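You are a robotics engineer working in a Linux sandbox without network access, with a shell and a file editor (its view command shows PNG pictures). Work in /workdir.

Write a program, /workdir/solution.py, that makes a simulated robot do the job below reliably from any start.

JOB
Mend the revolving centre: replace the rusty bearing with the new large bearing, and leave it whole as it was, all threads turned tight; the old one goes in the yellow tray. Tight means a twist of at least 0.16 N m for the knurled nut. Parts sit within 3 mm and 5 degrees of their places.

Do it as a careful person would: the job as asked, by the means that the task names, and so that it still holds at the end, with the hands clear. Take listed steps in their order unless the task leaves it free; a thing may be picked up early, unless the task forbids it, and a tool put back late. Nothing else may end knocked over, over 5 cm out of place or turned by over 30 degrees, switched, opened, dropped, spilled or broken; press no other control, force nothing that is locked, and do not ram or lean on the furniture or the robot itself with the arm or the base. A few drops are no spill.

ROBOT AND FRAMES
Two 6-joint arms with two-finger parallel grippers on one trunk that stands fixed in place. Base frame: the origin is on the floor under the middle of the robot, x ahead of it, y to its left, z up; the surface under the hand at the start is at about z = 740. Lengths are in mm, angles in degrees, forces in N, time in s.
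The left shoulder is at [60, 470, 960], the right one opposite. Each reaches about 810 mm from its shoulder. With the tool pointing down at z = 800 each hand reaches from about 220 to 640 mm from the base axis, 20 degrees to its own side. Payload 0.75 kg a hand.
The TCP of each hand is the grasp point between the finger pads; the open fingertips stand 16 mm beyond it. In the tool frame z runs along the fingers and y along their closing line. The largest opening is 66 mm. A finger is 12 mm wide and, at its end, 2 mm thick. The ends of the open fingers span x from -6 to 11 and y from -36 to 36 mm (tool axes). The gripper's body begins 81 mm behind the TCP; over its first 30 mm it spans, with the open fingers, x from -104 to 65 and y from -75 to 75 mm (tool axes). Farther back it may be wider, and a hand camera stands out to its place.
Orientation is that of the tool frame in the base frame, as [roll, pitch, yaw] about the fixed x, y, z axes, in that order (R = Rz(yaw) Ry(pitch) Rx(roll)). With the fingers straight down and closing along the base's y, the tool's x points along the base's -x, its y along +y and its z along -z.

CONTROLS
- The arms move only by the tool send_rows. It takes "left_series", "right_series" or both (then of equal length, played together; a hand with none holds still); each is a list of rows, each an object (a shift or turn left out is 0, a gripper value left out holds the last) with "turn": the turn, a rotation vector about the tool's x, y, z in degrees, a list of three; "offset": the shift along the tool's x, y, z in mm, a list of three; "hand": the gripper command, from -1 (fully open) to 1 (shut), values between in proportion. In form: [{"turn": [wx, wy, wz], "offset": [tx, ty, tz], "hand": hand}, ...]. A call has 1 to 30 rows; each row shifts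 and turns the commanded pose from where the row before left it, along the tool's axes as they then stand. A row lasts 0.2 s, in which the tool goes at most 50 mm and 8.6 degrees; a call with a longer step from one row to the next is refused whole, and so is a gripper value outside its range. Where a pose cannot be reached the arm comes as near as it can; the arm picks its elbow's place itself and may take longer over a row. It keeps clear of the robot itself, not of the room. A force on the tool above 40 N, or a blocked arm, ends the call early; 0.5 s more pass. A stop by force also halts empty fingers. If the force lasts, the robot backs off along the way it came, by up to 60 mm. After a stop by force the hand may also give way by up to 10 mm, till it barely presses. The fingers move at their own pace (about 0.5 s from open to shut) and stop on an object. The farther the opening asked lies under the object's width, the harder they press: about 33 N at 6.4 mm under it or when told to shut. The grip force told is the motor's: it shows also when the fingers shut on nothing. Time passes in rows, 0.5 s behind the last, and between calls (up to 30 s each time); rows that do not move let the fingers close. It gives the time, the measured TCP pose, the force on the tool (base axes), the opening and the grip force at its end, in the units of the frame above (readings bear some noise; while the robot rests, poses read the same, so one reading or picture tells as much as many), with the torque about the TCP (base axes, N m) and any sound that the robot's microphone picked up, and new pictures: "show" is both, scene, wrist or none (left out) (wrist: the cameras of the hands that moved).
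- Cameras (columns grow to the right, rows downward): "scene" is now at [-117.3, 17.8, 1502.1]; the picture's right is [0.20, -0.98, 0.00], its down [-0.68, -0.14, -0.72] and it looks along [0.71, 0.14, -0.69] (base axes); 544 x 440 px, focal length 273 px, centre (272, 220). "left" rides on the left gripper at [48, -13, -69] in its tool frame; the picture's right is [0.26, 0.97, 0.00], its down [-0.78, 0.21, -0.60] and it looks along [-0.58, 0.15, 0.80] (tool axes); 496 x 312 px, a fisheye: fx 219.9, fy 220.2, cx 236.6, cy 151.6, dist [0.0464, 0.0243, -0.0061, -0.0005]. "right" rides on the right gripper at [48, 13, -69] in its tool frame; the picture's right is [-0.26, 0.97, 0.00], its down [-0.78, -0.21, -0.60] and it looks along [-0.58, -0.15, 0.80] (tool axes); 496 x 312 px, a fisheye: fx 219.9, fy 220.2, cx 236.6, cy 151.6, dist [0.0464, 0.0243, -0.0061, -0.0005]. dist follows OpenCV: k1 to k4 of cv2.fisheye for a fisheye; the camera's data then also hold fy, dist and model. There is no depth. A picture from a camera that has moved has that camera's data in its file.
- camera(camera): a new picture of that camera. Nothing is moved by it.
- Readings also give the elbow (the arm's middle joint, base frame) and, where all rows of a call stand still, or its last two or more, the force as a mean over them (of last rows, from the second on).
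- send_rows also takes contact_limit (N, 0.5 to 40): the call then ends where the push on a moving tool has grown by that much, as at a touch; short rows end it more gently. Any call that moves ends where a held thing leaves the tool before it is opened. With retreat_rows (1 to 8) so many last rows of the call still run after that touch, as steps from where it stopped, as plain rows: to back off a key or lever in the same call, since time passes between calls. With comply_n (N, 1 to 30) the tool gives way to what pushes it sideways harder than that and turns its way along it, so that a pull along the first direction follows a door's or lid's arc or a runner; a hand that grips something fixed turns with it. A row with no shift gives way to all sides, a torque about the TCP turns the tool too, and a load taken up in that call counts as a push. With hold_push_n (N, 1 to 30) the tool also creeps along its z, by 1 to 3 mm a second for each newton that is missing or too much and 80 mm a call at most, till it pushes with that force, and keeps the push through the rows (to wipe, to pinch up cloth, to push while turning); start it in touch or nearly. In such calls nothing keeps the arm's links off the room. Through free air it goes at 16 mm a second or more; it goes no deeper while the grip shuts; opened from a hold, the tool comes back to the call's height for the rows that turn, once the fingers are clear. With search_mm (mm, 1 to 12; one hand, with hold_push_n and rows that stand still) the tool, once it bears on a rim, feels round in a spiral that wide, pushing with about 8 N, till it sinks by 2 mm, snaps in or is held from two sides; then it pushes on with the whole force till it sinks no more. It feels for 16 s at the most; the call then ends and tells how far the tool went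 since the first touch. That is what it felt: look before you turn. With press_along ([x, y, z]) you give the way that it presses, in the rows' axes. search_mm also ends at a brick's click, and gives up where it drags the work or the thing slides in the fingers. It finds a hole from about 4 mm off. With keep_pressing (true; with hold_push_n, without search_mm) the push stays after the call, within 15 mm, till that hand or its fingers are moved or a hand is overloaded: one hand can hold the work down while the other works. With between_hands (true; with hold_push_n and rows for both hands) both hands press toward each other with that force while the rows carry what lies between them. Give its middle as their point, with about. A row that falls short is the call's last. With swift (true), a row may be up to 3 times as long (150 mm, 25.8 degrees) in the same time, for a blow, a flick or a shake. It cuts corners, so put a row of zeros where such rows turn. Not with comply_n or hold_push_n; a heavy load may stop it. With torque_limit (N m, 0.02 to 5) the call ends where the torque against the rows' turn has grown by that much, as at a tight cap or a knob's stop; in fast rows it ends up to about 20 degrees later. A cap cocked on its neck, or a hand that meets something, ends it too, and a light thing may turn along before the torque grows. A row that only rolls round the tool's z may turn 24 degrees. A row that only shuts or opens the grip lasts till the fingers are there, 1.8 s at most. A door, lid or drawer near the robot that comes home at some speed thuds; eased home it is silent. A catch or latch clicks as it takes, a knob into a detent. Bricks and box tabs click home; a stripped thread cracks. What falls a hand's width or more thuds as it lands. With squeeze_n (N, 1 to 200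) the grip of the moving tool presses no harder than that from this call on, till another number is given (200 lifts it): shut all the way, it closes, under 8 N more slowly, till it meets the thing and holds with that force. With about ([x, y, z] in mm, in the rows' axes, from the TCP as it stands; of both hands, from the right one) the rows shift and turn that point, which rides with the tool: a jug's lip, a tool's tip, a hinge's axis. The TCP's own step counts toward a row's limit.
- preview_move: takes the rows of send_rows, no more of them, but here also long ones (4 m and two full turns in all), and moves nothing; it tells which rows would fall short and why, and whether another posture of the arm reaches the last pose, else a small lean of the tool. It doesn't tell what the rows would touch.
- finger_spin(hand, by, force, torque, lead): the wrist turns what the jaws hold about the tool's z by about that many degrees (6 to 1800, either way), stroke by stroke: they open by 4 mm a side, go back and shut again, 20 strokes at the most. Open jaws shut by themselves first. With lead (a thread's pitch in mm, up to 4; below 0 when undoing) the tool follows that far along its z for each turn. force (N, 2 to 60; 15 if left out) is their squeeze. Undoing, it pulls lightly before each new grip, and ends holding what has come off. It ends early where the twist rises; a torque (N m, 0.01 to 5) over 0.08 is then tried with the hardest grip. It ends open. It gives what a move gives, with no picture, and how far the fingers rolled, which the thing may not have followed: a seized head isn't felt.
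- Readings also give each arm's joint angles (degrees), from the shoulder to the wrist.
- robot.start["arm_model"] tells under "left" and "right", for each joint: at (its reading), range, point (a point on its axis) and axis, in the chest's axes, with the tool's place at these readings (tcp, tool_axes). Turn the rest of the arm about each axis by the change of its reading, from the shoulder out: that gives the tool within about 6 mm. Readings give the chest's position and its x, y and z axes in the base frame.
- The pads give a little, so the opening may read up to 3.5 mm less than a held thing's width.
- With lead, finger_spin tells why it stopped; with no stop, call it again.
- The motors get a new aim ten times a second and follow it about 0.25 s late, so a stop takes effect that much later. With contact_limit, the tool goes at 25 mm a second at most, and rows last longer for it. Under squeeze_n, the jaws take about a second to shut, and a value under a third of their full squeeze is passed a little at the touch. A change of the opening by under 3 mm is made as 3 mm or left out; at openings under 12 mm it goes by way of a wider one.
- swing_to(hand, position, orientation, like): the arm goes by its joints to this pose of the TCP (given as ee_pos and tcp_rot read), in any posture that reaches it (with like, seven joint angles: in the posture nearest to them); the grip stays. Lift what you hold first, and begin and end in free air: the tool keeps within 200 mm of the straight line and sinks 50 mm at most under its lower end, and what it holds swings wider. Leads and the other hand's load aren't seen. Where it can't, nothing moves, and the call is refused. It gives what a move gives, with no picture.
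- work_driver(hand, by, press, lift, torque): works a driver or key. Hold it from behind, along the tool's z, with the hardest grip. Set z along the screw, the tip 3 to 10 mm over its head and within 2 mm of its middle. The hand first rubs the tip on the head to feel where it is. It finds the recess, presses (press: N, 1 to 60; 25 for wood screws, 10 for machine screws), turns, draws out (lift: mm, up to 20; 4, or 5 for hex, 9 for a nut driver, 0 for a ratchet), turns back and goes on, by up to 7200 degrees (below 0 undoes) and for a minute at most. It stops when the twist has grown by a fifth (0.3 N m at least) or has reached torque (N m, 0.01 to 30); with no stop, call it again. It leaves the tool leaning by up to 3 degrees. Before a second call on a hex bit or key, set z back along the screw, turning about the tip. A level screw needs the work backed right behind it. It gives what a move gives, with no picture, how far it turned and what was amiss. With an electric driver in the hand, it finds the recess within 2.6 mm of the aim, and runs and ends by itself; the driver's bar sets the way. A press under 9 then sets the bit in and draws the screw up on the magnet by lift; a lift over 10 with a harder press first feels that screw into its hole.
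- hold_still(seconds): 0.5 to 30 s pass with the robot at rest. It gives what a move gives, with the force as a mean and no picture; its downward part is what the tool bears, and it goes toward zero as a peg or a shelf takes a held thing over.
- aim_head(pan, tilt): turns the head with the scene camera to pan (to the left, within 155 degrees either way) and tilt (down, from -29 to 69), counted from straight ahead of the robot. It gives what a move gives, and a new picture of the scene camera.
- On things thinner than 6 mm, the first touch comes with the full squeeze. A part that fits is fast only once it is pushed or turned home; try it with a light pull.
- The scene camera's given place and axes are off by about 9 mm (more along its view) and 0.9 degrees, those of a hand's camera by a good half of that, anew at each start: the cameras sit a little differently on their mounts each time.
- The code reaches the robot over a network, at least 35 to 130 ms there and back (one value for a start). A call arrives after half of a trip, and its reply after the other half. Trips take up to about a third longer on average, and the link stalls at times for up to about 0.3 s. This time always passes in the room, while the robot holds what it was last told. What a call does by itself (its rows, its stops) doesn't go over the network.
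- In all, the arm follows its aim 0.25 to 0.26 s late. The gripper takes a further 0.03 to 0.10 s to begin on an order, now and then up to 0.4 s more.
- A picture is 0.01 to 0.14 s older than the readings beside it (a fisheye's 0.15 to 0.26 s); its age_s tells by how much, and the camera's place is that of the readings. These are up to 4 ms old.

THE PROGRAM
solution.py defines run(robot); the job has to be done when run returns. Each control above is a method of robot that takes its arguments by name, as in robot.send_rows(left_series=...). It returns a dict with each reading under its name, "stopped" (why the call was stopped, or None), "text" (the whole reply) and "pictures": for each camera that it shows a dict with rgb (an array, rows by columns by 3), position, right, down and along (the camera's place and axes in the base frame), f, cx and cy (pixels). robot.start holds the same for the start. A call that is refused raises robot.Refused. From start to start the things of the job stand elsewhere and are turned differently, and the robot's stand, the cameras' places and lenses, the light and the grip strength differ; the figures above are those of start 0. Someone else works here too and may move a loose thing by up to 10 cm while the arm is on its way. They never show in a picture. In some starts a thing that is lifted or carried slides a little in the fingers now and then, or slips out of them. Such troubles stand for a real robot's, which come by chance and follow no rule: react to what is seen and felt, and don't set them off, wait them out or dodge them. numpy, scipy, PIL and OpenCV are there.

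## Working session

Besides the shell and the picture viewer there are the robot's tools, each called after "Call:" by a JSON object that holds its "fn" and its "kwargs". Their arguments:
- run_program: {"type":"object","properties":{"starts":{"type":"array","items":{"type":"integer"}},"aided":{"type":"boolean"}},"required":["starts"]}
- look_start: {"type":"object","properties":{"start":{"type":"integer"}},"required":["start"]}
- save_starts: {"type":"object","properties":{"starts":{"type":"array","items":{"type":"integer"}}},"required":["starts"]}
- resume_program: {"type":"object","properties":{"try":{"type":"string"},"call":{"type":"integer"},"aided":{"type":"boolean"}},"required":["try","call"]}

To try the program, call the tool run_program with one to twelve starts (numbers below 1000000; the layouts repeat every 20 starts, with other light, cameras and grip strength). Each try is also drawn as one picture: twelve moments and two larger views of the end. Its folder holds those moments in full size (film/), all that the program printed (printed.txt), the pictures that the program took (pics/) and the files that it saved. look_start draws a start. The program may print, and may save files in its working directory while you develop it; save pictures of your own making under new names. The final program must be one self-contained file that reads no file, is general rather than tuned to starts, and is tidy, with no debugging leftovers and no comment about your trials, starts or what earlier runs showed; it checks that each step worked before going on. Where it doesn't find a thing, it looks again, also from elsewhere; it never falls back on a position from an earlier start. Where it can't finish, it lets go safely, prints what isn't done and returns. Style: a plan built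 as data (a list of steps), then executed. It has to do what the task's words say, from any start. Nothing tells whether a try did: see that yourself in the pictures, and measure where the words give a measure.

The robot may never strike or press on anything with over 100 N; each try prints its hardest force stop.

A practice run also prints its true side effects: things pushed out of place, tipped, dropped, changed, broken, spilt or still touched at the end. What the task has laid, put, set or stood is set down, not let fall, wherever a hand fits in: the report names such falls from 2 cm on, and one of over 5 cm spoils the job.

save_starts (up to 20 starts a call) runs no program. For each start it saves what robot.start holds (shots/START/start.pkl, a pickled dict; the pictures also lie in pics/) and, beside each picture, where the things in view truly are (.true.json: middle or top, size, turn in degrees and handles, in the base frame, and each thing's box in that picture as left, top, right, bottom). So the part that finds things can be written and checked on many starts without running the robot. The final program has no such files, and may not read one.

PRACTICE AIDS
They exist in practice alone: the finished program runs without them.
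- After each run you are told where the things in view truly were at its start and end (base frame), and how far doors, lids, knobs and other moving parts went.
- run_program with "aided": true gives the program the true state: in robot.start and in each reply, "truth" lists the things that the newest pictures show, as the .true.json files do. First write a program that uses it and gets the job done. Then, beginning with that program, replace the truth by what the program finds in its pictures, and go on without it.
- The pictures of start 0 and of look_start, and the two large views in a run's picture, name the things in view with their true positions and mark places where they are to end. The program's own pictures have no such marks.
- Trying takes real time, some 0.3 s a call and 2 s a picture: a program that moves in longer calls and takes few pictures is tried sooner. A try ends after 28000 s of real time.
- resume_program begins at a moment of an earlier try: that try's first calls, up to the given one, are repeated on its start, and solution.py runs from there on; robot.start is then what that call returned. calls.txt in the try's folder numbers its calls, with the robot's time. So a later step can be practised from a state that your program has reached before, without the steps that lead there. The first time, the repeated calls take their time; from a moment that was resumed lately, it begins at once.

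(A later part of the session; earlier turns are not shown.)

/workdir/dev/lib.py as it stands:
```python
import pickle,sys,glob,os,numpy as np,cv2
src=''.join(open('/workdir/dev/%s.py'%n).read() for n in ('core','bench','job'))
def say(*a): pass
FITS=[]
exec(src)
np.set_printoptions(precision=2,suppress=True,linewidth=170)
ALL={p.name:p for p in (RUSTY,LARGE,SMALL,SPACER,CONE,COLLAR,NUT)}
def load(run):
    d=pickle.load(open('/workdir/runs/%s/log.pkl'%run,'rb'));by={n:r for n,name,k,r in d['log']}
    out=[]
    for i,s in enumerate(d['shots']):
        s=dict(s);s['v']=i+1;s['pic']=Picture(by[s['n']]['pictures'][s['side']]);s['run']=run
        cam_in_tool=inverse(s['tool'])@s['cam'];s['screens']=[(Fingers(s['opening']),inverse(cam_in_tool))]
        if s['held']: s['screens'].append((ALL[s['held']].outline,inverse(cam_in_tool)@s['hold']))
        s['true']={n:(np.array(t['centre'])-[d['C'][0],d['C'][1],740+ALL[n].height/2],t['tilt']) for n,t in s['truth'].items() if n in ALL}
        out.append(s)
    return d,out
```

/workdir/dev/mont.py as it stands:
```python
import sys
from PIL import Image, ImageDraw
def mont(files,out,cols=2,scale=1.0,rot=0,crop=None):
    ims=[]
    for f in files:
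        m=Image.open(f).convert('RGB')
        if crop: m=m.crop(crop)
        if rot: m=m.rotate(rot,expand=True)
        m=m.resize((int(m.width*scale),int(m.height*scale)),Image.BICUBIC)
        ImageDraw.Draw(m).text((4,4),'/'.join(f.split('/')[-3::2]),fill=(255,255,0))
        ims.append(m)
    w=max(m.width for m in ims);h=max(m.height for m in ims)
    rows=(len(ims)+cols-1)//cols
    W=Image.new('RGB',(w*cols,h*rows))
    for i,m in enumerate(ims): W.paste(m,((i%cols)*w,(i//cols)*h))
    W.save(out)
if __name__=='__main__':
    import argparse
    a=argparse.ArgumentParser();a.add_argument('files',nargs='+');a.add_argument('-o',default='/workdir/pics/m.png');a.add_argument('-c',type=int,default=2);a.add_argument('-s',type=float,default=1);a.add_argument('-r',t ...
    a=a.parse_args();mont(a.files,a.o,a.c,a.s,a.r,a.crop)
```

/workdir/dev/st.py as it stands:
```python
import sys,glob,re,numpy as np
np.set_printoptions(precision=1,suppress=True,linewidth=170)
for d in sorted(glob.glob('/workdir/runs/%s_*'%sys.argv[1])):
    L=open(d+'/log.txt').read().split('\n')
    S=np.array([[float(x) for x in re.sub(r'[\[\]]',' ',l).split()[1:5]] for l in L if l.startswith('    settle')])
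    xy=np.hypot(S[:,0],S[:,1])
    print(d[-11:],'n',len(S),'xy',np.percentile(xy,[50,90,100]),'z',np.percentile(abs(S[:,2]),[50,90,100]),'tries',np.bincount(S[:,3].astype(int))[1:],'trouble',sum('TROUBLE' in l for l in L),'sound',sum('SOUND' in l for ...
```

Call:
{"fn": "run_program", "kwargs": {"starts": [36,29,49,50,51,52,53,54,55,56,57,58], "aided": true}}

```text
start 36: the program ran to its end; ended at 1105 s after 596 calls; force stops 0; side effects: none; picture: runs/021_start36/film.png
truly, at the start (base frame, mm): large bearing middle [425.0, 185.0, 745.0], turned 48.0 degrees; cone head middle [530.0, 140.0, 829.0], turned -90.0 degrees; knurled nut middle [530.0, 140.0, 871.0], turned -90.0 degrees; scrap tray top [628.0, -110.0, 744.0], turned -99.0 degrees; yellow tray middle [628.0, -110.0, 752.0], turned -99.0 degrees
truly, at the end (base frame, mm): cone head middle [530.0, 140.0, 830.0], turned -90.0 degrees; flanged collar middle [530.0, 140.0, 853.0], turned -90.0 degrees; knurled nut middle [530.0, 140.0, 871.0], turned 24.0 degrees; rusty bearing middle [631.0, -106.0, 749.0], turned -129.0 degrees; scrap tray top [628.0, -110.0, 744.0], turned -99.0 degrees

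start 29: the program ran to its end; ended at 1022 s after 548 calls; force stops 0; side effects: none; picture: runs/021_start29/film.png
truly, at the start (base frame, mm): large bearing middle [354.0, -43.0, 745.0], turned -97.0 degrees; cone head middle [430.0, -10.0, 829.0], turned -90.0 degrees; knurled nut middle [430.0, -10.0, 871.0], turned -90.0 degrees; scrap tray top [340.0, -328.0, 744.0], turned -106.0 degrees; yellow tray middle [340.0, -328.0, 752.0], turned -106.0 degrees
truly, at the end (base frame, mm): large bearing middle [430.0, -10.0, 813.0], turned -119.0 degrees; cone head middle [430.0, -10.0, 830.0], turned -93.0 degrees; flanged collar middle [430.0, -10.0, 853.0], turned -91.0 degrees; knurled nut middle [430.0, -10.0, 871.0], turned 155.0 degrees; rusty bearing middle [344.0, -324.0, 749.0], turned -117.0 degrees; scrap tray top [340.0, -328.0, 744.0], turned -106.0 degrees; yellow tray middle [340.0, -328.0, 752.0], turned -106.0 degrees
mount: the fingers missed the large bearing

start 49: the program ran to its end; ended at 1151 s after 602 calls; force stops 0; side effects: none; picture: runs/021_start49/film.png
truly, at the start (base frame, mm): large bearing middle [354.0, -43.0, 745.0], turned -97.0 degrees; cone head middle [430.0, -10.0, 829.0], turned -90.0 degrees; flanged collar middle [430.0, -10.0, 852.0], turned -90.0 degrees; knurled nut middle [430.0, -10.0, 871.0], turned -90.0 degrees; scrap tray top [340.0, -328.0, 744.0], turned -106.0 degrees; yellow tray middle [340.0, -328.0, 752.0], turned -106.0 degrees
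truly, at the end (base frame, mm): cone head middle [430.0, -10.0, 829.0], turned -89.0 degrees; flanged collar middle [430.0, -10.0, 852.0], turned -36.0 degrees; knurled nut middle [430.0, -10.0, 871.0], turned 13.0 degrees; rusty bearing middle [344.0, -325.0, 749.0], turned -141.0 degrees; scrap tray top [340.0, -329.0, 744.0], turned -106.0 degrees; yellow tray middle [340.0, -329.0, 752.0], turned -106.0 degrees

start 50: the program ran to its end; ended at 963 s after 527 calls; force stops 0; side effects: none; picture: runs/021_start50/film.png
truly, at the start (base frame, mm): large bearing middle [400.0, 28.0, 745.0], turned -73.0 degrees; cone head middle [430.0, 140.0, 829.0], turned -90.0 degrees; flanged collar middle [430.0, 140.0, 852.0], turned -90.0 degrees; knurled nut middle [430.0, 140.0, 871.0], turned -90.0 degrees; scrap tray top [445.0, -140.0, 744.0], turned -68.0 degrees; yellow tray middle [445.0, -140.0, 752.0], turned -68.0 degrees; leaflet middle [643.0, 29.0, 873.0], turned -89.0 degrees
truly, at the end (base frame, mm): cone head middle [430.0, 140.0, 830.0], turned -90.0 degrees; flanged collar middle [430.0, 140.0, 853.0], turned -90.0 degrees; knurled nut middle [430.0, 140.0, 871.0], turned 156.0 degrees; rusty bearing middle [450.0, -135.0, 749.0], turned -128.0 degrees; scrap tray top [446.0, -139.0, 744.0], turned -68.0 degrees; yellow tray middle [446.0, -139.0, 752.0], turned -68.0 degrees

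start 51: the program ran to its end; ended at 1232 s after 730 calls; force stops 0; side effects: none; picture: runs/021_start51/film.png
truly, at the start (base frame, mm): large bearing middle [444.0, -50.0, 745.0], turned 169.0 degrees; cone head middle [430.0, 40.0, 829.0], turned -90.0 degrees; flanged collar middle [430.0, 40.0, 852.0], turned -90.0 degrees; knurled nut middle [430.0, 40.0, 871.0], turned -90.0 degrees; scrap tray top [554.0, -212.0, 744.0], turned -119.0 degrees; yellow tray middle [554.0, -212.0, 752.0], turned -119.0 degrees; leaflet middle [645.0, 128.0, 873.0], turned -94.0 degrees
truly, at the end (base frame, mm): large bearing middle [430.0, 40.0, 813.0], turned -39.0 degrees; brass spacer middle [430.0, 40.0, 825.0], turned -84.0 degrees; cone head middle [434.0, 36.0, 864.0], turned -36.0 degrees; flanged collar middle [310.0, 109.0, 751.0], turned -96.0 degrees; knurled nut middle [359.0, 157.0, 747.0], turned 48.0 degrees; rusty bearing middle [559.0, -212.0, 749.0], turned -142.0 degrees; scrap tray top [555.0, -212.0, 744.0], turned -119.0 degrees; yellow tray middle [555.0, -212.0, 752.0], turned -119.0 degrees
mount: the cone head has left the fingers
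solution.py:530: RuntimeWarning: invalid value encountered in arccos
  rotation = turn(axis / np.linalg.norm(axis) * np.degrees(np.arccos(hand @ arm / near / far) - wanted))
recover: the cone head is not to be found
mount: the cone head is not to be found
mount: the cone head is not to be found
mount: the cone head is not to be found
not done: put back the cone head; put back the flanged collar; screw the knurled nut tight

start 52: the program ran to its end; ended at 1180 s after 694 calls; force stops 0; side effects: none; picture: runs/021_start52/film.png
truly, at the start (base frame, mm): large bearing middle [552.0, 65.0, 745.0], turned -41.0 degrees; cone head middle [530.0, 190.0, 829.0], turned -90.0 degrees; knurled nut middle [530.0, 190.0, 871.0], turned -90.0 degrees; scrap tray top [426.0, 53.0, 744.0], turned 6.0 degrees; yellow tray middle [426.0, 53.0, 752.0], turned 6.0 degrees
truly, at the end (base frame, mm): large bearing middle [530.0, 190.0, 813.0], turned -19.0 degrees; brass spacer middle [530.0, 190.0, 825.0], turned -89.0 degrees; cone head middle [527.0, 183.0, 863.0], turned 43.0 degrees; flanged collar middle [427.0, 302.0, 751.0], turned -84.0 degrees; knurled nut middle [425.0, 232.0, 747.0], turned -2.0 degrees; rusty bearing middle [430.0, 53.0, 749.0], turned -107.0 degrees; scrap tray top [427.0, 52.0, 744.0], turned 6.0 degrees
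remove: the knurled nut has left the fingers
mount: the cone head has left the fingers
recover: the cone head is not to be found
mount: the cone head is not to be found
mount: the cone head is not to be found
mount: the cone head is not to be found
not done: put back the cone head; put back the flanged collar; screw the knurled nut tight

start 53: the program ran to its end; ended at 987 s after 518 calls; force stops 0; side effects: none; picture: runs/021_start53/film.png
truly, at the start (base frame, mm): large bearing middle [339.0, 41.0, 745.0], turned -173.0 degrees; cone head middle [430.0, 140.0, 829.0], turned -90.0 degrees; flanged collar middle [430.0, 140.0, 852.0], turned -90.0 degrees; knurled nut middle [430.0, 140.0, 871.0], turned -90.0 degrees; scrap tray top [430.0, -193.0, 744.0], turned -91.0 degrees; yellow tray middle [430.0, -193.0, 752.0], turned -91.0 degrees
truly, at the end (base frame, mm): cone head middle [430.0, 140.0, 830.0], turned -90.0 degrees; flanged collar middle [430.0, 140.0, 853.0], turned -90.0 degrees; knurled nut middle [430.0, 140.0, 871.0], turned 160.0 degrees; rusty bearing middle [437.0, -191.0, 749.0], turned -144.0 degrees; scrap tray top [430.0, -193.0, 744.0], turned -91.0 degrees; yellow tray middle [430.0, -193.0, 752.0], turned -91.0 degrees

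start 54: the program ran to its end; ended at 1091 s after 581 calls; force stops 0; side effects: none; picture: runs/021_start54/film.png
truly, at the start (base frame, mm): large bearing middle [369.0, 90.0, 745.0], turned -125.0 degrees; cone head middle [480.0, 90.0, 829.0], turned -90.0 degrees; knurled nut middle [480.0, 90.0, 871.0], turned -90.0 degrees; scrap tray top [416.0, -180.0, 744.0], turned -128.0 degrees; yellow tray middle [416.0, -180.0, 752.0], turned -128.0 degrees; leaflet middle [682.0, 63.0, 873.0], turned -85.0 degrees
truly, at the end (base frame, mm): cone head middle [480.0, 90.0, 830.0], turned -98.0 degrees; flanged collar middle [480.0, 90.0, 853.0], turned -91.0 degrees; knurled nut middle [480.0, 90.0, 871.0], turned 20.0 degrees; rusty bearing middle [417.0, -176.0, 749.0], turned -138.0 degrees; scrap tray top [416.0, -180.0, 744.0], turned -128.0 degrees; yellow tray middle [416.0, -180.0, 752.0], turned -128.0 degrees
remove: the small bearing has left the fingers

start 55: the program ran to its end; ended at 1032 s after 618 calls; force stops 0; side effects: none; picture: runs/021_start55/film.png
truly, at the start (base frame, mm): large bearing middle [328.0, 136.0, 745.0], turned -54.0 degrees; cone head middle [430.0, 190.0, 829.0], turned -90.0 degrees; flanged collar middle [430.0, 190.0, 852.0], turned -90.0 degrees; knurled nut middle [430.0, 190.0, 871.0], turned -90.0 degrees; scrap tray top [379.0, -13.0, 744.0], turned -104.0 degrees; yellow tray middle [379.0, -13.0, 752.0], turned -104.0 degrees
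truly, at the end (base frame, mm): small bearing middle [430.0, 190.0, 837.0], turned -93.0 degrees; cone head middle [471.0, 329.0, 764.0], turned -78.0 degrees; flanged collar middle [303.0, 212.0, 751.0], turned -100.0 degrees; knurled nut middle [333.0, 274.0, 747.0], turned 48.0 degrees; rusty bearing middle [386.0, -9.0, 749.0], turned -109.0 degrees; scrap tray top [385.0, -11.0, 744.0], turned -104.0 degrees
mount: the cone head is not to be found
mount: the cone head is not to be found
mount: the cone head is not to be found
mount: the cone head is not to be found
not done: put back the cone head; put back the flanged collar; screw the knurled nut tight

start 56: the program ran to its end; ended at 944 s after 517 calls; force stops 0; side effects: none; picture: runs/021_start56/film.png
truly, at the start (base frame, mm): large bearing middle [425.0, 185.0, 745.0], turned 48.0 degrees; cone head middle [530.0, 140.0, 829.0], turned -90.0 degrees; flanged collar middle [530.0, 140.0, 852.0], turned -90.0 degrees; knurled nut middle [530.0, 140.0, 871.0], turned -90.0 degrees; scrap tray top [628.0, -109.0, 744.0], turned -99.0 degrees; yellow tray middle [628.0, -109.0, 752.0], turned -99.0 degrees
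truly, at the end (base frame, mm): cone head middle [530.0, 140.0, 830.0], turned -90.0 degrees; flanged collar middle [530.0, 140.0, 853.0], turned -90.0 degrees; knurled nut middle [530.0, 140.0, 871.0], turned 22.0 degrees; rusty bearing middle [629.0, -105.0, 749.0], turned -141.0 degrees; scrap tray top [628.0, -109.0, 744.0], turned -99.0 degrees

start 57: the program ran to its end; ended at 561 s after 287 calls; force stops 1, the hardest at 46 N; side effects: none; picture: runs/021_start57/film.png
truly, at the start (base frame, mm): large bearing middle [376.0, 112.0, 745.0], turned 72.0 degrees; cone head middle [430.0, 40.0, 829.0], turned -90.0 degrees; flanged collar middle [430.0, 40.0, 852.0], turned -90.0 degrees; knurled nut middle [430.0, 40.0, 871.0], turned -90.0 degrees; scrap tray top [381.0, -143.0, 744.0], turned -61.0 degrees; yellow tray middle [381.0, -143.0, 752.0], turned -61.0 degrees
truly, at the end (base frame, mm): large bearing middle [376.0, 112.0, 745.0], turned 72.0 degrees; brass spacer middle [298.0, 195.0, 747.0], turned -86.0 degrees; small bearing middle [442.0, 165.0, 744.0], turned -76.0 degrees; cone head middle [298.0, 52.0, 764.0], turned -98.0 degrees; flanged collar middle [360.0, 182.0, 751.0], turned -81.0 degrees; knurled nut middle [236.0, 181.0, 747.0], turned 14.0 degrees; rusty bearing middle [424.0, 206.0, 745.0], turned -107.0 degrees; scrap tray top [381.0, -143.0, 744.0], turned -61.0 degrees; leaflet middle [731.0, 117.0, 873.0], turned -98.0 degrees; yellow tray middle [381.0, -143.0, 752.0], turned -61.0 degrees
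discard: the fingers missed the rusty bearing
discard: the arm was stopped: stopped in row 4 (left hand): the force on the tool passed its limit at 46 N (the readings are from after the stop); the commanded pose is now the measured one
discard: a pose is out of reach
discard: a pose is out of reach
not done: put the rusty bearing in the tray; fit the new large bearing; put back the brass spacer; put back the small bearing; put back the cone head; put back the flanged collar; screw the knurled nut tight
withdraw: a pose is out of reach
withdraw: a pose is out of reach
withdraw: a pose is out of reach
withdraw: a pose is out of reach

start 58: the program ran to its end; ended at 498 s after 269 calls; force stops 4, the hardest at 58 N; side effects: none; picture: runs/021_start58/film.png
truly, at the start (base frame, mm): large bearing middle [518.0, 160.0, 745.0], turned 96.0 degrees; cone head middle [430.0, 190.0, 829.0], turned -90.0 degrees; flanged collar middle [430.0, 190.0, 852.0], turned -90.0 degrees; knurled nut middle [430.0, 190.0, 871.0], turned -90.0 degrees; scrap tray top [429.0, -72.0, 744.0], turned -129.0 degrees; yellow tray middle [429.0, -72.0, 752.0], turned -129.0 degrees
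truly, at the end (base frame, mm): large bearing middle [518.0, 160.0, 745.0], turned 96.0 degrees; brass spacer middle [439.0, 322.0, 747.0], turned -75.0 degrees; small bearing middle [313.0, 319.0, 744.0], turned -84.0 degrees; cone head middle [297.0, 176.0, 764.0], turned -104.0 degrees; flanged collar middle [376.0, 304.0, 751.0], turned -81.0 degrees; knurled nut middle [328.0, 257.0, 747.0], turned 119.0 degrees; rusty bearing middle [359.0, 386.0, 745.0], turned -69.0 degrees; scrap tray top [429.0, -72.0, 744.0], turned -129.0 degrees
discard: the arm was stopped: stopped in row 13 (left hand): the force on the tool passed its limit at 51 N (the readings are from after the stop); the commanded pose is now the measured one
discard: the arm was stopped: stopped in row 13 (left hand): the force on the tool passed its limit at 56 N (the readings are from after the stop); the commanded pose is now the measured one
discard: the arm was stopped: stopped in row 13 (left hand): the force on the tool passed its limit at 55 N (the readings are from after the stop); the commanded pose is now the measured one
discard: the arm was stopped: stopped in row 12 (left hand): the force on the tool passed its limit at 58 N (the readings are from after the stop); the commanded pose is now the measured one
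not done: put the rusty bearing in the tray; fit the new large bearing; put back the brass spacer; put back the small bearing; put back the cone head; put back the flanged collar; screw the knurled nut tight
```

```bash
cd /workdir; python3 dev/st.py 021
```

```text
021_start29 n 43 xy [0.4 1.  1.1] z [0.5 1.2 2.8] tries [18 10  9  4  1  1] trouble 1 sound 0 ['END t1022']
021_start36 n 43 xy [0.6 0.9 1. ] z [0.5 1.1 2.7] tries [11 14  7  6  4  1] trouble 0 sound 0 ['END t1105']
021_start49 n 44 xy [0.6 0.9 1.2] z [0.5 1.1 2. ] tries [12 18  7  1  4  2] trouble 0 sound 0 ['END t1151']
021_start50 n 38 xy [0.6 0.8 0.9] z [0.5 1.  1.4] tries [18 15  4  1] trouble 0 sound 0 ['END t963']
021_start51 n 26 xy [0.6 0.9 1.2] z [0.5 0.9 1.2] tries [ 7  6 10  1  2] trouble 5 sound 0 ['END t1232']
021_start52 n 27 xy [0.5 0.7 1.1] z [0.4 0.9 1. ] tries [17  7  2  1] trouble 6 sound 0 ['END t1180']
021_start53 n 41 xy [0.5 0.8 1. ] z [0.4 0.8 1.3] tries [24 12  4  1] trouble 0 sound 0 ['END t987']
021_start54 n 45 xy [0.5 0.8 1.1] z [0.4 0.9 2.2] tries [19 14  8  3  1] trouble 1 sound 0 ['END t1091']
021_start55 n 16 xy [0.5 0.9 1.1] z [0.6 1.  1.1] tries [7 8 1] trouble 4 sound 0 ['END t1032']
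021_start56 n 40 xy [0.5 0.8 1. ] z [0.4 1.  1.9] tries [24 14  2] trouble 0 sound 0 ['END t944']
021_start57 n 16 xy [0.6 0.8 1.2] z [0.3 0.9 1.1] tries [9 4 2 0 1] trouble 8 sound 0 ['END t561']
021_start58 n 14 xy [0.6 0.7 0.8] z [0.2 0.7 1. ] tries [8 5 1] trouble 4 sound 0 ['END t498']
```

```bash
cd /workdir; for s in 57 58; do echo "=== $s"; awk '/STEP 6/{f=1} f' runs/021_start$s/log.txt | grep -v "scan.* 0\.[34][0-9] 0\.[0-3]" | cut -c1-190 | head -60; done
```

```text
=== 57
STEP 6 put the rusty bearing in the tray call 214 t379 cpu8 [ 0.1 -1.2 -0.8 -0.   0.1 -0. ]
   v29 call 218 t386
    on spindle rusty bearing 0.65 0.26 [ 0.  -0.1 66.7] [ 0.  0. 68.] t0
    settle [-0.6 -0.2 -0.6] 1
  grasp rusty bearing 33.8 [ 2.1  0.  17.7]
    twist 68.0->82.0 [0. 0.] [-1.2  0.2 74.4] [ 2. -2. -6.] 33.4
    twist 82.0->88.4 [0. 0.] [-0.7  0.2 87.2] [-0.  2. -0.] 33.4
    twist 88.4->101.2 [0. 0.] [-0.9 -1.  96. ] [ 4. -5. -1.] 33.4
    twist 101.2->110.0 [0. 0.] [  0.   -0.9 110. ] [ 1. -1. -0.] 33.4
    twist 110.0->124.0 [0. 0.] [ -0.   -1.7 122.3] [ 1. -0. -0.] 33.4
    twist 124.0->136.3 [0. 0.] [ -1.4  -0.9 133.1] [ 2. -1. -1.] 33.4
   v30 call 231 t422
    scan large bearing 0.17 0.84 [-54.3  72.9  -0.1] [-54.  72.   0.] t0
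    scan flanged collar 0.36 0.87 [-70.7 143.1  -0. ] [-70. 142.   0.] t0
    scan small bearing 0.33 0.76 [ 11.5 126.1  -0. ] [ 12.  125.   -0.5] t0
    scan small bearing 0.42 0.64 [-53.   71.4   0. ] [ 12.  125.   -0.5] t0
   v31 call 234 t426
    held 0.58 [ 0.5  0.2 -0.1  0.1  0.4 -0. ] truth [-20. 187.  22.] t1 est [-20.3 187.2  22.3] hold [-0.2  0.2  0.8]
  down rusty bearing [-20.1 188.2   0.2] 0 4 [0. 1. 2.]
   v32 call 241 t435
    scan large bearing 0.19 0.84 [-54.6  72.5  -0.2] [-54.  72.   0.] t0
    scan flanged collar 0.17 0.71 [-70.8 142.8  -0.1] [-70. 142.   0.] t0
    scan flanged collar 0.42 0.74 [-24.  189.5   0.4] [-70. 142.   0.] t0
    scan small bearing 0.44 0.79 [ 11.3 125.6   0. ] [ 12.  125.   -0.5] t0
    scan small bearing 0.43 0.60 [-55.5  73.2  -0. ] [ 12.  125.   -0.5] t0
    scan rusty bearing 0.12 0.83 [-20.6 188.7  -0.1] [-20. 188.   0.] t0
    settle [ 1.1  0.4 -0.5] 5
    MISS rusty bearing 0.0 [-20. 188.   0.] t0
TROUBLE discard the fingers missed the rusty bearing
   v33 call 265 t534
    scan large bearing 0.26 0.83 [-54.5  72.7  -0.1] [-54.  72.   0.] t0
    scan flanged collar 0.14 0.74 [-70.7 142.9  -0.1] [-70. 142.   0.] t0
    scan small bearing 0.30 0.81 [ 11.4 125.7   0. ] [ 12.  125.   -0.5] t0
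    scan small bearing 0.42 0.60 [-55.7  73.2  -0. ] [ 12.  125.   -0.5] t0
    scan rusty bearing 0.26 0.80 [ -6.4 165.9  -0.1] [ -6. 166.   0.] t0
    scan rusty bearing 0.17 0.80 [ -6.4 165.9  -0.1] [ -6. 166.   0.] t0
   v34 call 268 t537
    scan large bearing 0.16 0.84 [-54.6  72.7  -0.3] [-54.  72.   0.] t0
    scan flanged collar 0.43 0.79 [-10.5 166.8   0.3] [-70. 142.   0.] t0
    scan small bearing 0.19 0.83 [ 11.3 125.8  -0.1] [ 12.  125.   -0.5] t0
    scan small bearing 0.44 0.57 [-53.3  71.9   0.1] [ 12.  125.   -0.5] t0
    scan rusty bearing 0.14 0.84 [ -6.5 166.2  -0. ] [ -6. 166.   0.] t0
    STOP stopped in row 4 (left hand): the force on the tool passed its limit at 46 N (the readings are from after the stop); the commanded pose is now the measured one [-1.  0.  0.]
TROUBLE discard the arm was stopped: stopped in row 4 (left hand): the force on the tool passed its limit at 46 N (the readings are from after the stop); the commanded pose is now the measur
TROUBLE discard a pose is out of reach
TROUBLE discard a pose is out of reach
TROUBLE withdraw a pose is out of reach
TROUBLE withdraw a pose is out of reach
TROUBLE withdraw a pose is out of reach
TROUBLE withdraw a pose is out of reach
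END t561
=== 58
STEP 6 put the rusty bearing in the tray call 198 t352 cpu7 [ 0.  -1.1 -0.5  0.  -0.2 -0.1]
   v28 call 202 t358
    on spindle rusty bearing 0.73 0.23 [-0.2  0.2 67.5] [ 0.  0. 68.] t0
    settle [0.6 0.3 0.2] 3
  grasp rusty bearing 33.6 [ 1.6  0.  16.9]
    twist 68.0->82.0 [0. 0.] [ 0.2 -0.1 78.4] [ 2. -2. -2.] 33.6
    twist 82.0->92.4 [0. 0.] [-1.3  0.7 90.1] [ 0. -0. -2.] 33.6
    twist 92.4->104.1 [0. 0.] [ -0.6  -0.2 102.1] [ 2. -2. -1.] 33.6
    twist 104.1->116.1 [0. 0.] [ -0.1   1.2 113.3] [ 2. -2. -2.] 33.6
    twist 116.1->127.3 [0. 0.] [ -0.5   0.2 124. ] [ 1. -1. -2.] 33.6
    twist 127.3->138.0 [0. 0.] [ -0.1  -0.7 135.3] [ 2. -2. -1.] 33.6
   v29 call 217 t399
    scan knurled nut 0.30 0.86 [-101.4   67.    -0.1] [-102.   67.    0.] t0
    scan flanged collar 0.13 0.91 [-52.2 114.   -0. ] [-54. 114.   0.] t0
   v30 call 220 t403
    held 0.67 [-0.2  0.2  0.1  0.   0.3 -0. ] truth [-72. 196.  22.] t0 est [-69.8 196.9  22.2] hold [-0.1  0.2 -0.2]
  down rusty bearing [-68.8 196.9   0.2] 0 4 [-1.  0.  3.]
   v31 call 227 t413
    scan knurled nut 0.30 0.81 [-101.1   66.8   -0.1] [-102.   67.    0.] t0
    scan flanged collar 0.41 0.62 [-71.7 195.7   0.2] [-54. 114.   0.] t0
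    scan rusty bearing 0.13 0.82 [-69.2 196.3   0.2] [-71. 196.   0.] t0
    STOP stopped in row 13 (left hand): the force on the tool passed its limit at 51 N (the readings are from after the stop); the commanded pose is now the measured one [-3. -0.  7.]
TROUBLE discard the arm was stopped: stopped in row 13 (left hand): the force on the tool passed its limit at 51 N (the readings are from after the stop); the commanded pose is now the measu
   v32 call 238 t434
    scan knurled nut 0.32 0.82 [-101.3   67.2   -0.1] [-102.   67.    0.] t0
    scan flanged collar 0.41 0.65 [-71.9 195.9   0.2] [-54. 114.   0.] t0
    scan small bearing 0.45 0.77 [-116.5  129.6   -0. ] [-117.   129.    -0.5] t0
    scan rusty bearing 0.12 0.82 [-69.4 196.6   0.1] [-71. 196.   0.] t0
    STOP stopped in row 13 (left hand): the force on the tool passed its limit at 56 N (the readings are from after the stop); the commanded pose is now the measured one [-5.  1. 10.]
TROUBLE discard the arm was stopped: stopped in row 13 (left hand): the force on the tool passed its limit at 56 N (the readings are from after the stop); the commanded pose is now the measu
   v33 call 249 t456
    scan knurled nut 0.32 0.83 [-101.    67.1   -0. ] [-102.   67.    0.] t0
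    scan flanged collar 0.41 0.63 [-71.6 195.8   0.2] [-54. 114.   0.] t0
    scan small bearing 0.45 0.77 [-116.2  129.5   -0. ] [-117.   129.    -0.5] t0
    scan rusty bearing 0.11 0.83 [-69.1 196.6   0.2] [-71. 196.   0.] t0
    STOP stopped in row 13 (left hand): the force on the tool passed its limit at 55 N (the readings are from after the stop); the commanded pose is now the measured one [-5.  0.  8.]
TROUBLE discard the arm was stopped: stopped in row 13 (left hand): the force on the tool passed its limit at 55 N (the readings are from after the stop); the commanded pose is now the measu
   v34 call 260 t476
    scan knurled nut 0.29 0.81 [-100.8   67.3   -0.1] [-102.   67.    0.] t0
    scan flanged collar 0.40 0.64 [-71.6 195.9   0.2] [-54. 114.   0.] t0
    scan rusty bearing 0.10 0.81 [-69.  196.6   0.1] [-71. 196.   0.] t0
    STOP stopped in row 12 (left hand): the force on the tool passed its limit at 58 N (the readings are from after the stop); the commanded pose is now the measured one [-2. -1.  7.]
TROUBLE discard the arm was stopped: stopped in row 12 (left hand): the force on the tool passed its limit at 58 N (the readings are from after the stop); the commanded pose is now the measu
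END t498
```

```bash
cd /workdir; for s in 51 52; do echo "=== $s"; awk '/STEP 10/{f=1} f' runs/021_start$s/log.txt | grep -v "scan" | cut -c1-190 | head -16; done;  echo === 55; awk '/STEP 10/{f=1} f' runs/021_start55/log.txt | grep  "cone\|   v" | cut -c1-190 | head -50; echo === 29;  grep -B12 -A12 TROUBLE runs/021_start29/log.txt | cut -c1-170
```

```text
=== 51
STEP 10 put back the cone head call 396 t748 cpu18 [-0.1 -1.4 -0.3  0.1 -0.4  0.2]
   v51 call 399 t752
    settle [-0.9  0.3 -0.9] 1
  picked cone head left lean 0 op 53.6 [ 2.8  0.  26.5]
   v52 call 408 t770
    held 0.63 [ 0.6  0.2  0.6  0.2 -0.5  0. ] truth [  2.   1. 157.] t0 est [  1.4   0.9 158. ] hold [ 0.4  0.2 -0.2]
    settle [-0.1  0.3  0.8] 3
    settle [-0.2  0.1  1. ] 3
    twist 106.0->100.0 [0. 0.] [  1.8  -0.3 101.6] [ 0.  1. -5.] 53.6
    twist 100.0->95.6 [0. 0.] [ 1.7 -1.  97.9] [-0. -1. -4.] 53.6
    twist 95.6->87.9 [0. 0.] [ 0.6 -0.6 87.9] [ 2. -2. -3.] 53.6
    twist 87.9->77.9 [0. 0.] [ 0.4 -0.4 80.4] [-3.  2. -4.] 53.6
    twist 77.9->70.4 [0. 0.] [ 0.3 -0.4 74.9] [-3.  5. -3.] 53.6
    twist 70.4->65.0 [0. 0.] [ 0.4 -0.4 66.6] [-5.  6. -4.] 53.6
    STOP stopped in row 3 (left hand): the held thing left the tool; the commanded pose is now the measured one [ 1. -2. -3.]
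    GRIP cone head 47.3 [ 2.6 -1.4 68.3]
=== 52
STEP 10 put back the cone head call 348 t645 cpu15 [-0.1 -1.2 -0.7  0.2  0.   0. ]
   v45 call 351 t650
    settle [-1.   0.4 -0.7] 2
  picked cone head left lean 0 op 53.3 [ 2.7  0.  26.7]
   v46 call 361 t670
    held 0.60 [ 0.2  0.1  0.  -0.1 -0.2 -0. ] truth [  0.   0. 155.] t0 est [ -0.7   0.2 155.3] hold [0.7 0.1 0.7]
    settle [ 0.3 -0.6 -0. ] 2
    settle [-0.2 -0.   0. ] 2
    twist 107.0->101.0 [0. 0.] [  0.8  -1.7 102.8] [ 2. -1. -3.] 52.9
    twist 101.0->96.8 [0. 0.] [-0.  -1.7 98.6] [-1.  1. -4.] 52.6
    twist 96.8->92.6 [0. 0.] [ 0.1 -1.  94.8] [-3.  1. -5.] 52.6
    twist 92.6->84.8 [0. 0.] [ 0.3 -0.3 85.9] [-2. -0. -4.] 52.6
    twist 84.8->75.9 [0. 0.] [ 0.5 -0.  77.4] [-1.  1. -3.] 52.6
    twist 75.9->67.4 [0. 0.] [ 0.7 -0.  72.4] [-2.  2.  3.] 52.6
    twist 67.4->65.0 [0. 0.] [ 1.  -0.1 72.2] [-1.  1.  5.] 52.6
    twist 65.0->65.0 [0. 0.] [ 0.9 -0.1 72.2] [-1.  1.  4.] 52.6
=== 55
STEP 10 put back the cone head call 321 t608 cpu13 [-0.  -1.1 -0.6  0.   0.1 -0.1]
   v42 call 324 t612
    scan cone head 0.20 0.44 [ 41.5 138.7  -0. ] [ 41. 139.   0.] t0
    scan cone head 0.41 0.10 [ 37.7 162.    0. ] [ 41. 139.   0.] t0
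   v43 call 327 t616
    search cone head [ 41. 138.] 0.19 [ 40. 139.] [ 41. 139.   0.] t0
   v44 call 330 t619
    scan cone head 0.18 0.41 [ 41.5 138.6  -0. ] [ 41. 139.   0.] t0
    scan cone head 0.41 0.01 [ 78.2 249.9   0. ] [ 41. 139.   0.] t0
   v45 call 333 t623
    search cone head [171. 138.] 0.41 [141. 132.] [ 41. 139.   0.] t0
   v46 call 336 t627
    scan cone head 0.42 0.00 [136. 156.  -0.] [ 41. 139.   0.] t0
    scan cone head 0.41 0.00 [135. 174.  -0.] [ 41. 139.   0.] t0
   v47 call 339 t631
    search cone head [106.  250.6] 0.38 [ 46.  178.6] [ 41. 139.   0.] t0
   v48 call 342 t635
    scan cone head 0.39 0.06 [ 38.8 171.2   0. ] [ 41. 139.   0.] t0
    scan cone head 0.22 0.56 [ 41.2 139.    0.1] [ 41. 139.   0.] t0
   v49 call 345 t638
    scan cone head 0.20 0.42 [ 41.7 138.7  -0.1] [ 41. 139.   0.] t0
    scan cone head 0.41 0.09 [ 36.9 161.9  -0. ] [ 41. 139.   0.] t0
   v50 call 348 t642
    search cone head [-24.  250.6] 0.41 [ 65.  290.6] [ 41. 139.   0.] t0
   v51 call 351 t646
    scan cone head 0.42 0.00 [ 70.9 297.5  -0. ] [ 41. 139.   0.] t0
    scan cone head 0.40 0.11 [ 43.5 191.2  -0. ] [ 41. 139.   0.] t0
   v52 call 354 t651
    search cone head [-89. 138.] 0.27 [-132.   37.] [ 41. 139.   0.] t0
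   v53 call 357 t656
    scan cone head 0.25 0.15 [-134.9   28.9   -0. ] [ 41. 139.   0.] t0
    scan cone head 0.40 0.11 [-19.4 123.1   0.1] [ 41. 139.   0.] t0
   v54 call 360 t660
    search cone head [-24.   25.4] 0.41 [137.  -16.6] [ 41. 139.   0.] t0
   v55 call 363 t664
    scan cone head 0.44 0.01 [128.1 -18.3   0. ] [ 41. 139.   0.] t0
    scan cone head 0.43 0.00 [103.  -87.6  -0. ] [ 41. 139.   0.] t0
   v56 call 366 t669
    search cone head [106.   25.4] 0.42 [79.  70.4] [ 41. 139.   0.] t0
   v57 call 369 t672
    scan cone head 0.42 0.00 [77.1 78.3  0. ] [ 41. 139.   0.] t0
    scan cone head 0.42 0.01 [120.  158.5   0. ] [ 41. 139.   0.] t0
   v58 call 372 t676
    search cone head [301. 138.] 0.55 [218. 256.] [ 41. 139.   0.] t0
   v59 call 375 t684
    search cone head [-219.  138.] 0.32 [-149.   49.] [ 41. 139.   0.] t0
   v60 call 378 t688
    scan cone head 0.26 0.19 [-138.2   31.7   -0. ] [ 41. 139.   0.] t0
    scan cone head 0.28 0.19 [-138.1   31.4   -0.1] [ 41. 139.   0.] t0
   v61 call 381 t692
=== 29
STEP 7 fit the new large bearing call 242 t444 cpu8 [ 0.2 -1.2 -0.8  0.1  0.1  0. ]
   v32 call 245 t450
    scan large bearing 0.25 0.79 [-76.2 -33.6  -0.1] [-76. -33.   0.] t0
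    scan large bearing 0.45 0.03 [   4.4 -168.8    0. ] [-76. -33.   0.] t0
    scan flanged collar 0.28 0.81 [ -33.  -134.2   -0.1] [ -33. -134.    0.] t0
    scan flanged collar 0.29 0.36 [  85.3 -155.9   -0.1] [ -33. -134.    0.] t0
    scan cone head 0.27 0.69 [  46.6 -134.3   -0.2] [  46. -134.    0.] t0
    scan cone head 0.34 0.21 [ -51.4 -113.3    0.2] [  46. -134.    0.] t0
    scan small bearing 0.44 0.40 [ -24.3 -142.6   -0.1] [-112.  -164.    -0.5] t0
    scan brass spacer 0.44 0.00 [-89.5  12.6  -0. ] [-145.   -50.    -0.5] t0
    settle [ 0.5 -0.9  0.3] 3
    MISS large bearing 0.0 [-76. -33.   0.] t0
TROUBLE mount the fingers missed the large bearing
   v33 call 257 t472
    scan large bearing 0.44 0.35 [ -26.  -141.8   -0.2] [-114.   60.    0.] t0
    scan flanged collar 0.27 0.81 [ -33.  -133.9   -0.1] [ -33. -134.    0.] t0
    scan flanged collar 0.30 0.36 [  87.8 -156.    -0. ] [ -33. -134.    0.] t0
    scan cone head 0.29 0.68 [  46.8 -133.9   -0.3] [  46. -134.    0.] t0
    scan cone head 0.34 0.19 [ -52.  -112.3    0.2] [  46. -134.    0.] t0
    scan small bearing 0.44 0.40 [ -24.6 -143.7   -0.2] [-112.  -164.    -0.5] t0
    scan brass spacer 0.44 0.00 [-141.5   11.6   -0. ] [-145.   -50.    -0.5] t0
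   v34 call 260 t476
    search large bearing [-76.2 -33.6] 0.37 [  71.8 -143.6] [-114.   60.    0.] t0
   v35 call 263 t481
    scan flanged collar 0.29 0.42 [  48.6 -128.7   -0. ] [ -33. -134.    0.] t0
```

```bash
cd /workdir; grep -A14 "GRIP cone" runs/021_start51/log.txt | grep -v "scan [kf]" | cut -c1-170; awk '/STEP 10/{f=1} f' runs/021_start52/log.txt | grep -v "scan" | cut -c1-190 | sed -n 16,30p; python3 dev/mont.py runs/021_start51/v052.jpg runs/021_start51/v053.jpg runs/021_start52/v046.jpg runs/021_start52/v047.jpg runs/021_start55/v042.jpg runs/021_start55/v048.jpg -c 2 -s 0.7; python3 dev/an6.py 021_start58 left 227 236;  python3 dev/an6.py 021_start57 left 241 270
```

```text
    GRIP cone head 47.3 [ 2.6 -1.4 68.3]
TROUBLE mount the cone head has left the fingers
   v53 call 429 t816
    on spindle cone head 0.34 0.15 [-0.3  0.  84.8] [  4.  -4. 100.] t19
   v54 call 432 t819
    scan cone head 0.41 0.00 [-132.3 -136.4   -0. ] [  4.  -4. 100.] t19
   v55 call 435 t822
    search cone head [ 2.6 -1.4] 0.34 [ 54.6 -41.4] [  4.  -4. 100.] t19
   v56 call 438 t826
    scan cone head 0.41 0.00 [ -48.4 -176.4    0. ] [  4.  -4. 100.] t19
   v57 call 441 t830
    search cone head [132.6  -1.4] 0.41 [  41.6 -112.4] [  4.  -4. 100.] t19
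   v58 call 444 t834
    scan cone head 0.41 0.01 [  21.6 -110.5    0. ] [  4.  -4. 100.] t19
    twist 65.0->65.0 [0. 0.] [ 0.9 -0.1 72.2] [-1.  1.  4.] 52.6
    twist 65.0->65.0 [0. 0.] [ 1.  -0.2 71.5] [-4.  2.  4.] 52.6
    twist 65.0->65.0 [0. 0.] [ 0.9 -0.1 71.5] [ 0. -1.  4.] 52.6
    STOP stopped in row 14 (left hand): the held thing left the tool; the commanded pose is now the measured one [ 1. -2.  0.]
    twist 65.0->65.0 [0. 0.] [ 0.4 -4.1 73.4] [ 1. -2.  0.] 47.2
    GRIP cone head 47.2 [ 0.4 -4.1 73.4]
TROUBLE mount the cone head has left the fingers
   v47 call 384 t729
    on spindle cone head 0.31 0.80 [-0.2  0.3 62.3] [-6.  2. 99.] t20
   v48 call 387 t731
   v49 call 390 t735
    search cone head [ 0.4 -4.1] 0.42 [104.4 151.9] [-6.  2. 99.] t20
   v50 call 393 t739
   v51 call 396 t744
    search cone head [130.4  -4.1] 0.42 [130.4 165.9] [-6.  2. 99.] t20
228 1 aim [ 15.19  12.19 124.36   0.46  43.34] e [-0.09 -0.91 -0.43 -0.24 -0.05 -0.02] dp [ 5.6 -0.4  6.7] F [-0.41 -0.03 -0.47]
229 22 aim [  6.1   12.99 140.15  56.23  18.9 ] e [ 0.07 -0.61 -0.17  1.52 -0.23 -1.17] dp [ 4.8 -1.3  4.5] F [-0.7 -0.4 -0.4]
230 6 aim [  6.1   15.63 140.14  63.7   17.56] e [ 0.09 -0.75 -0.4  -0.41  0.14  0.52] dp [ 4.9 -1.2  5.2] F [-0.2 -0.2 -0.9]
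231 16 aim [  6.74  14.7  148.41 107.2    9.91] e [0. 0. 0. 0. 0. 0.] dp [0. 0. 0.] F [-2.7 -0.3  6.6]
232 1 aim [  6.74  14.7  148.41 107.2    9.91] e [-0.    0.   -0.01  0.   -0.   -0.  ] dp [0.1 0.  0. ] F [-2.87 -0.7   5.74]
233 1 aim [  6.74  14.7  148.41 107.2    9.91] e [-0.    0.01 -0.01  0.   -0.   -0.  ] dp [ 0.1  0.  -0. ] F [-2.85 -0.62  4.99]
234 10 aim [  6.71   1.   147.57  35.31  15.83] e [ 0.03  0.08 -0.29 -0.88  0.13  0.32] dp [1.2 0.1 0.4] F [-1.2 -0.9  0.9]
235 0 aim [  6.7   -0.02 147.13  35.75  15.67] e [ 0.02 -0.92 -0.67  0.34 -0.32 -0.24] dp [ 8.4 -0.7  7.5] F [-0.4 -0.4 -1.9]
236 10 aim [ 15.33  12.15 124.43   0.47  43.31] e [ 0.11 -0.66 -0.48 -0.05 -0.28  0.09] dp [ 5.7 -2.1  5.4] F [-1.1  0.4  0.3]
242 1 aim [35.22 27.39 97.56 -0.36 52.37] e [ 0.07 -1.41 -0.24  0.04 -0.22  0.14] dp [ 4.3 -3.9 12. ] F [ 0.75 -0.12 -1.08]
243 26 aim [ 26.88  23.34 125.49  87.18  16.91] e [ 0.07 -1.05 -0.2  -0.51  0.19  0.23] dp [ 3.1 -2.9  8.5] F [ 1.9 -0.7 -0.7]
244 6 aim [ 26.89  25.51 125.33  93.53  16.93] e [ 0.06 -0.72 -0.46 -0.17  0.23 -0.02] dp [ 4.3 -3.6  7.4] F [-0.2  0.3  0.8]
245 30 aim [  30.02   23.     99.12 -120.05    9.51] e [-0.28 -1.88 -0.85 -0.35  0.01  0.05] dp [ 5.   0.4 26.1] F [-0.2 -0.6 -1.7]
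246 30 aim [ 26.6   26.8  117.67  32.76  14.46] e [-0.21 -0.28 -0.01  0.76 -0.14  0.25] dp [2.2 0.4 2.5] F [1.2 0.3 0.1]
247 8 aim [ 26.54  27.56 125.73  97.25  17.31] e [ 0.24 -0.24  0.11  0.04  0.    0.21] dp [-1.  -1.4  1.3] F [-0.1  0.   3.7]
248 30 aim [  30.36   23.12   99.34 -119.79    9.26] e [-0.34 -1.69 -1.37 -0.9   0.06 -0.2 ] dp [ 7.7 -0.5 28.1] F [ 0.4 -0.5 -1.7]
249 30 aim [ 26.98  26.92 117.9   32.5   14.23] e [-0.23 -0.45 -0.01  0.    0.13  0.64] dp [1.8 0.8 3.3] F [ 0.1 -1.2  0.7]
250 8 aim [ 26.91  27.67 125.98  97.09  17.08] e [ 0.33 -0.1   0.45  1.09  0.19 -0.58] dp [-3.5 -1.5 -0.3] F [ 2.2 -0.9  4.4]
251 30 aim [  30.49   23.21   99.56 -119.69    9.33] e [-0.23 -1.86 -1.18  0.02  0.14 -0.67] dp [ 6.6 -0.6 28.3] F [-0.6 -1.  -1.6]
252 30 aim [ 27.1   27.01 118.14  32.91  14.26] e [-0.28 -0.5   0.24  1.31 -0.03 -0.58] dp [1.  0.8 3.1] F [0.8 0.2 0.8]
253 8 aim [ 27.03  27.78 126.18  97.44  17.13] e [ 0.63 -0.22  0.27  1.15  0.24 -0.24] dp [-3.2 -4.2  1.3] F [1.5 0.4 0.2]
254 30 aim [  30.71   23.2    99.58 -119.49    9.38] e [-0.52 -1.89 -1.02 -1.09 -0.22  0.53] dp [ 6.8  1.1 27.3] F [ 0.9 -0.7 -1.6]
255 30 aim [ 27.29  27.01 118.15  33.28  14.31] e [-0.25 -0.48  0.34  1.07 -0.21  0.03] dp [0.9 1.3 2.7] F [0.2 0.1 2.3]
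256 8 aim [ 27.24  27.76 126.21  97.8   17.18] e [ 0.11 -0.45  0.23  0.79  0.17 -0.3 ] dp [-0.2 -1.4  2.9] F [ 0.  -0.4  1.2]
257 30 aim [  30.55   23.08   99.55 -119.47    9.36] e [-0.25 -1.81 -1.32  1.85 -0.06 -2.13] dp [ 6.6 -0.5 27.7] F [-0.3 -0.6 -1.8]
258 30 aim [ 27.14  26.89 118.14  33.24  14.3 ] e [-0.29 -0.43  0.22  1.04 -0.21 -0.16] dp [1.6 1.2 2.8] F [ 0.7 -1.2  0.7]
259 8 aim [ 27.09  27.63 126.19  97.73  17.17] e [ 0.22 -0.19  0.18  1.63  0.07 -1.19] dp [-0.3 -1.7  1.5] F [ 0.6 -0.1  1.1]
260 1 aim [ 27.09  27.63 126.19  97.73  17.17] e [ 0.19 -0.23 -0.1   0.83  0.26 -0.28] dp [ 0.9 -2.9  2.7] F [0.26 0.41 0.67]
261 1 aim [ 27.47  26.85 125.95  97.85  16.79] e [ 0.29 -0.99 -0.33  0.45  0.1  -0.16] dp [ 4.3 -4.9  8.8] F [ 1.5 -0.3 -1. ]
262 1 aim [ 27.47  26.85 125.95  97.85  16.79] e [ 0.28 -0.98 -0.33  0.34  0.2  -0.06] dp [ 4.  -5.1  8.8] F [ 0.55 -0.13 -1.36]
263 29 aim [35.71 27.41 98.21  0.48 52.09] e [ 0.04 -0.98 -0.41  0.   -0.32  0.28] dp [ 4.9 -3.9  9.3] F [-1.8  1.1  0.5]
264 1 aim [35.71 27.41 98.21  0.48 52.09] e [ 0.03 -0.97 -0.4   0.   -0.31  0.28] dp [ 4.8 -3.8  9.2] F [-1.87  1.11 -0.35]
266 4 aim [37.06 31.23 91.2   0.47 55.27] e [ 0.07 -0.95 -0.55  0.06 -0.06  0.07] dp [ 4.4 -4.2 10.2] F [0.8 1.1 0.1]
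267 1 aim [37.06 31.23 91.2   0.47 55.27] e [ 0.07 -0.96 -0.54  0.06 -0.06  0.07] dp [ 4.3 -4.1 10.2] F [-0.53  0.97  0.62]
269 1 aim [37.06 31.23 91.2   0.47 55.27] e [ 0.06 -0.96 -0.53  0.06 -0.05  0.07] dp [ 4.3 -4.1 10.2] F [-0.25  0.5  -0.04]
270 24 aim [ 29.3   25.97 120.38  78.84  16.79] e [ 0.18 -1.16 -0.27  0.15 -0.11  0.1 ] dp [ 4.4 -3.7 10.3] F [-0.7 -0.7 -1.8]
```

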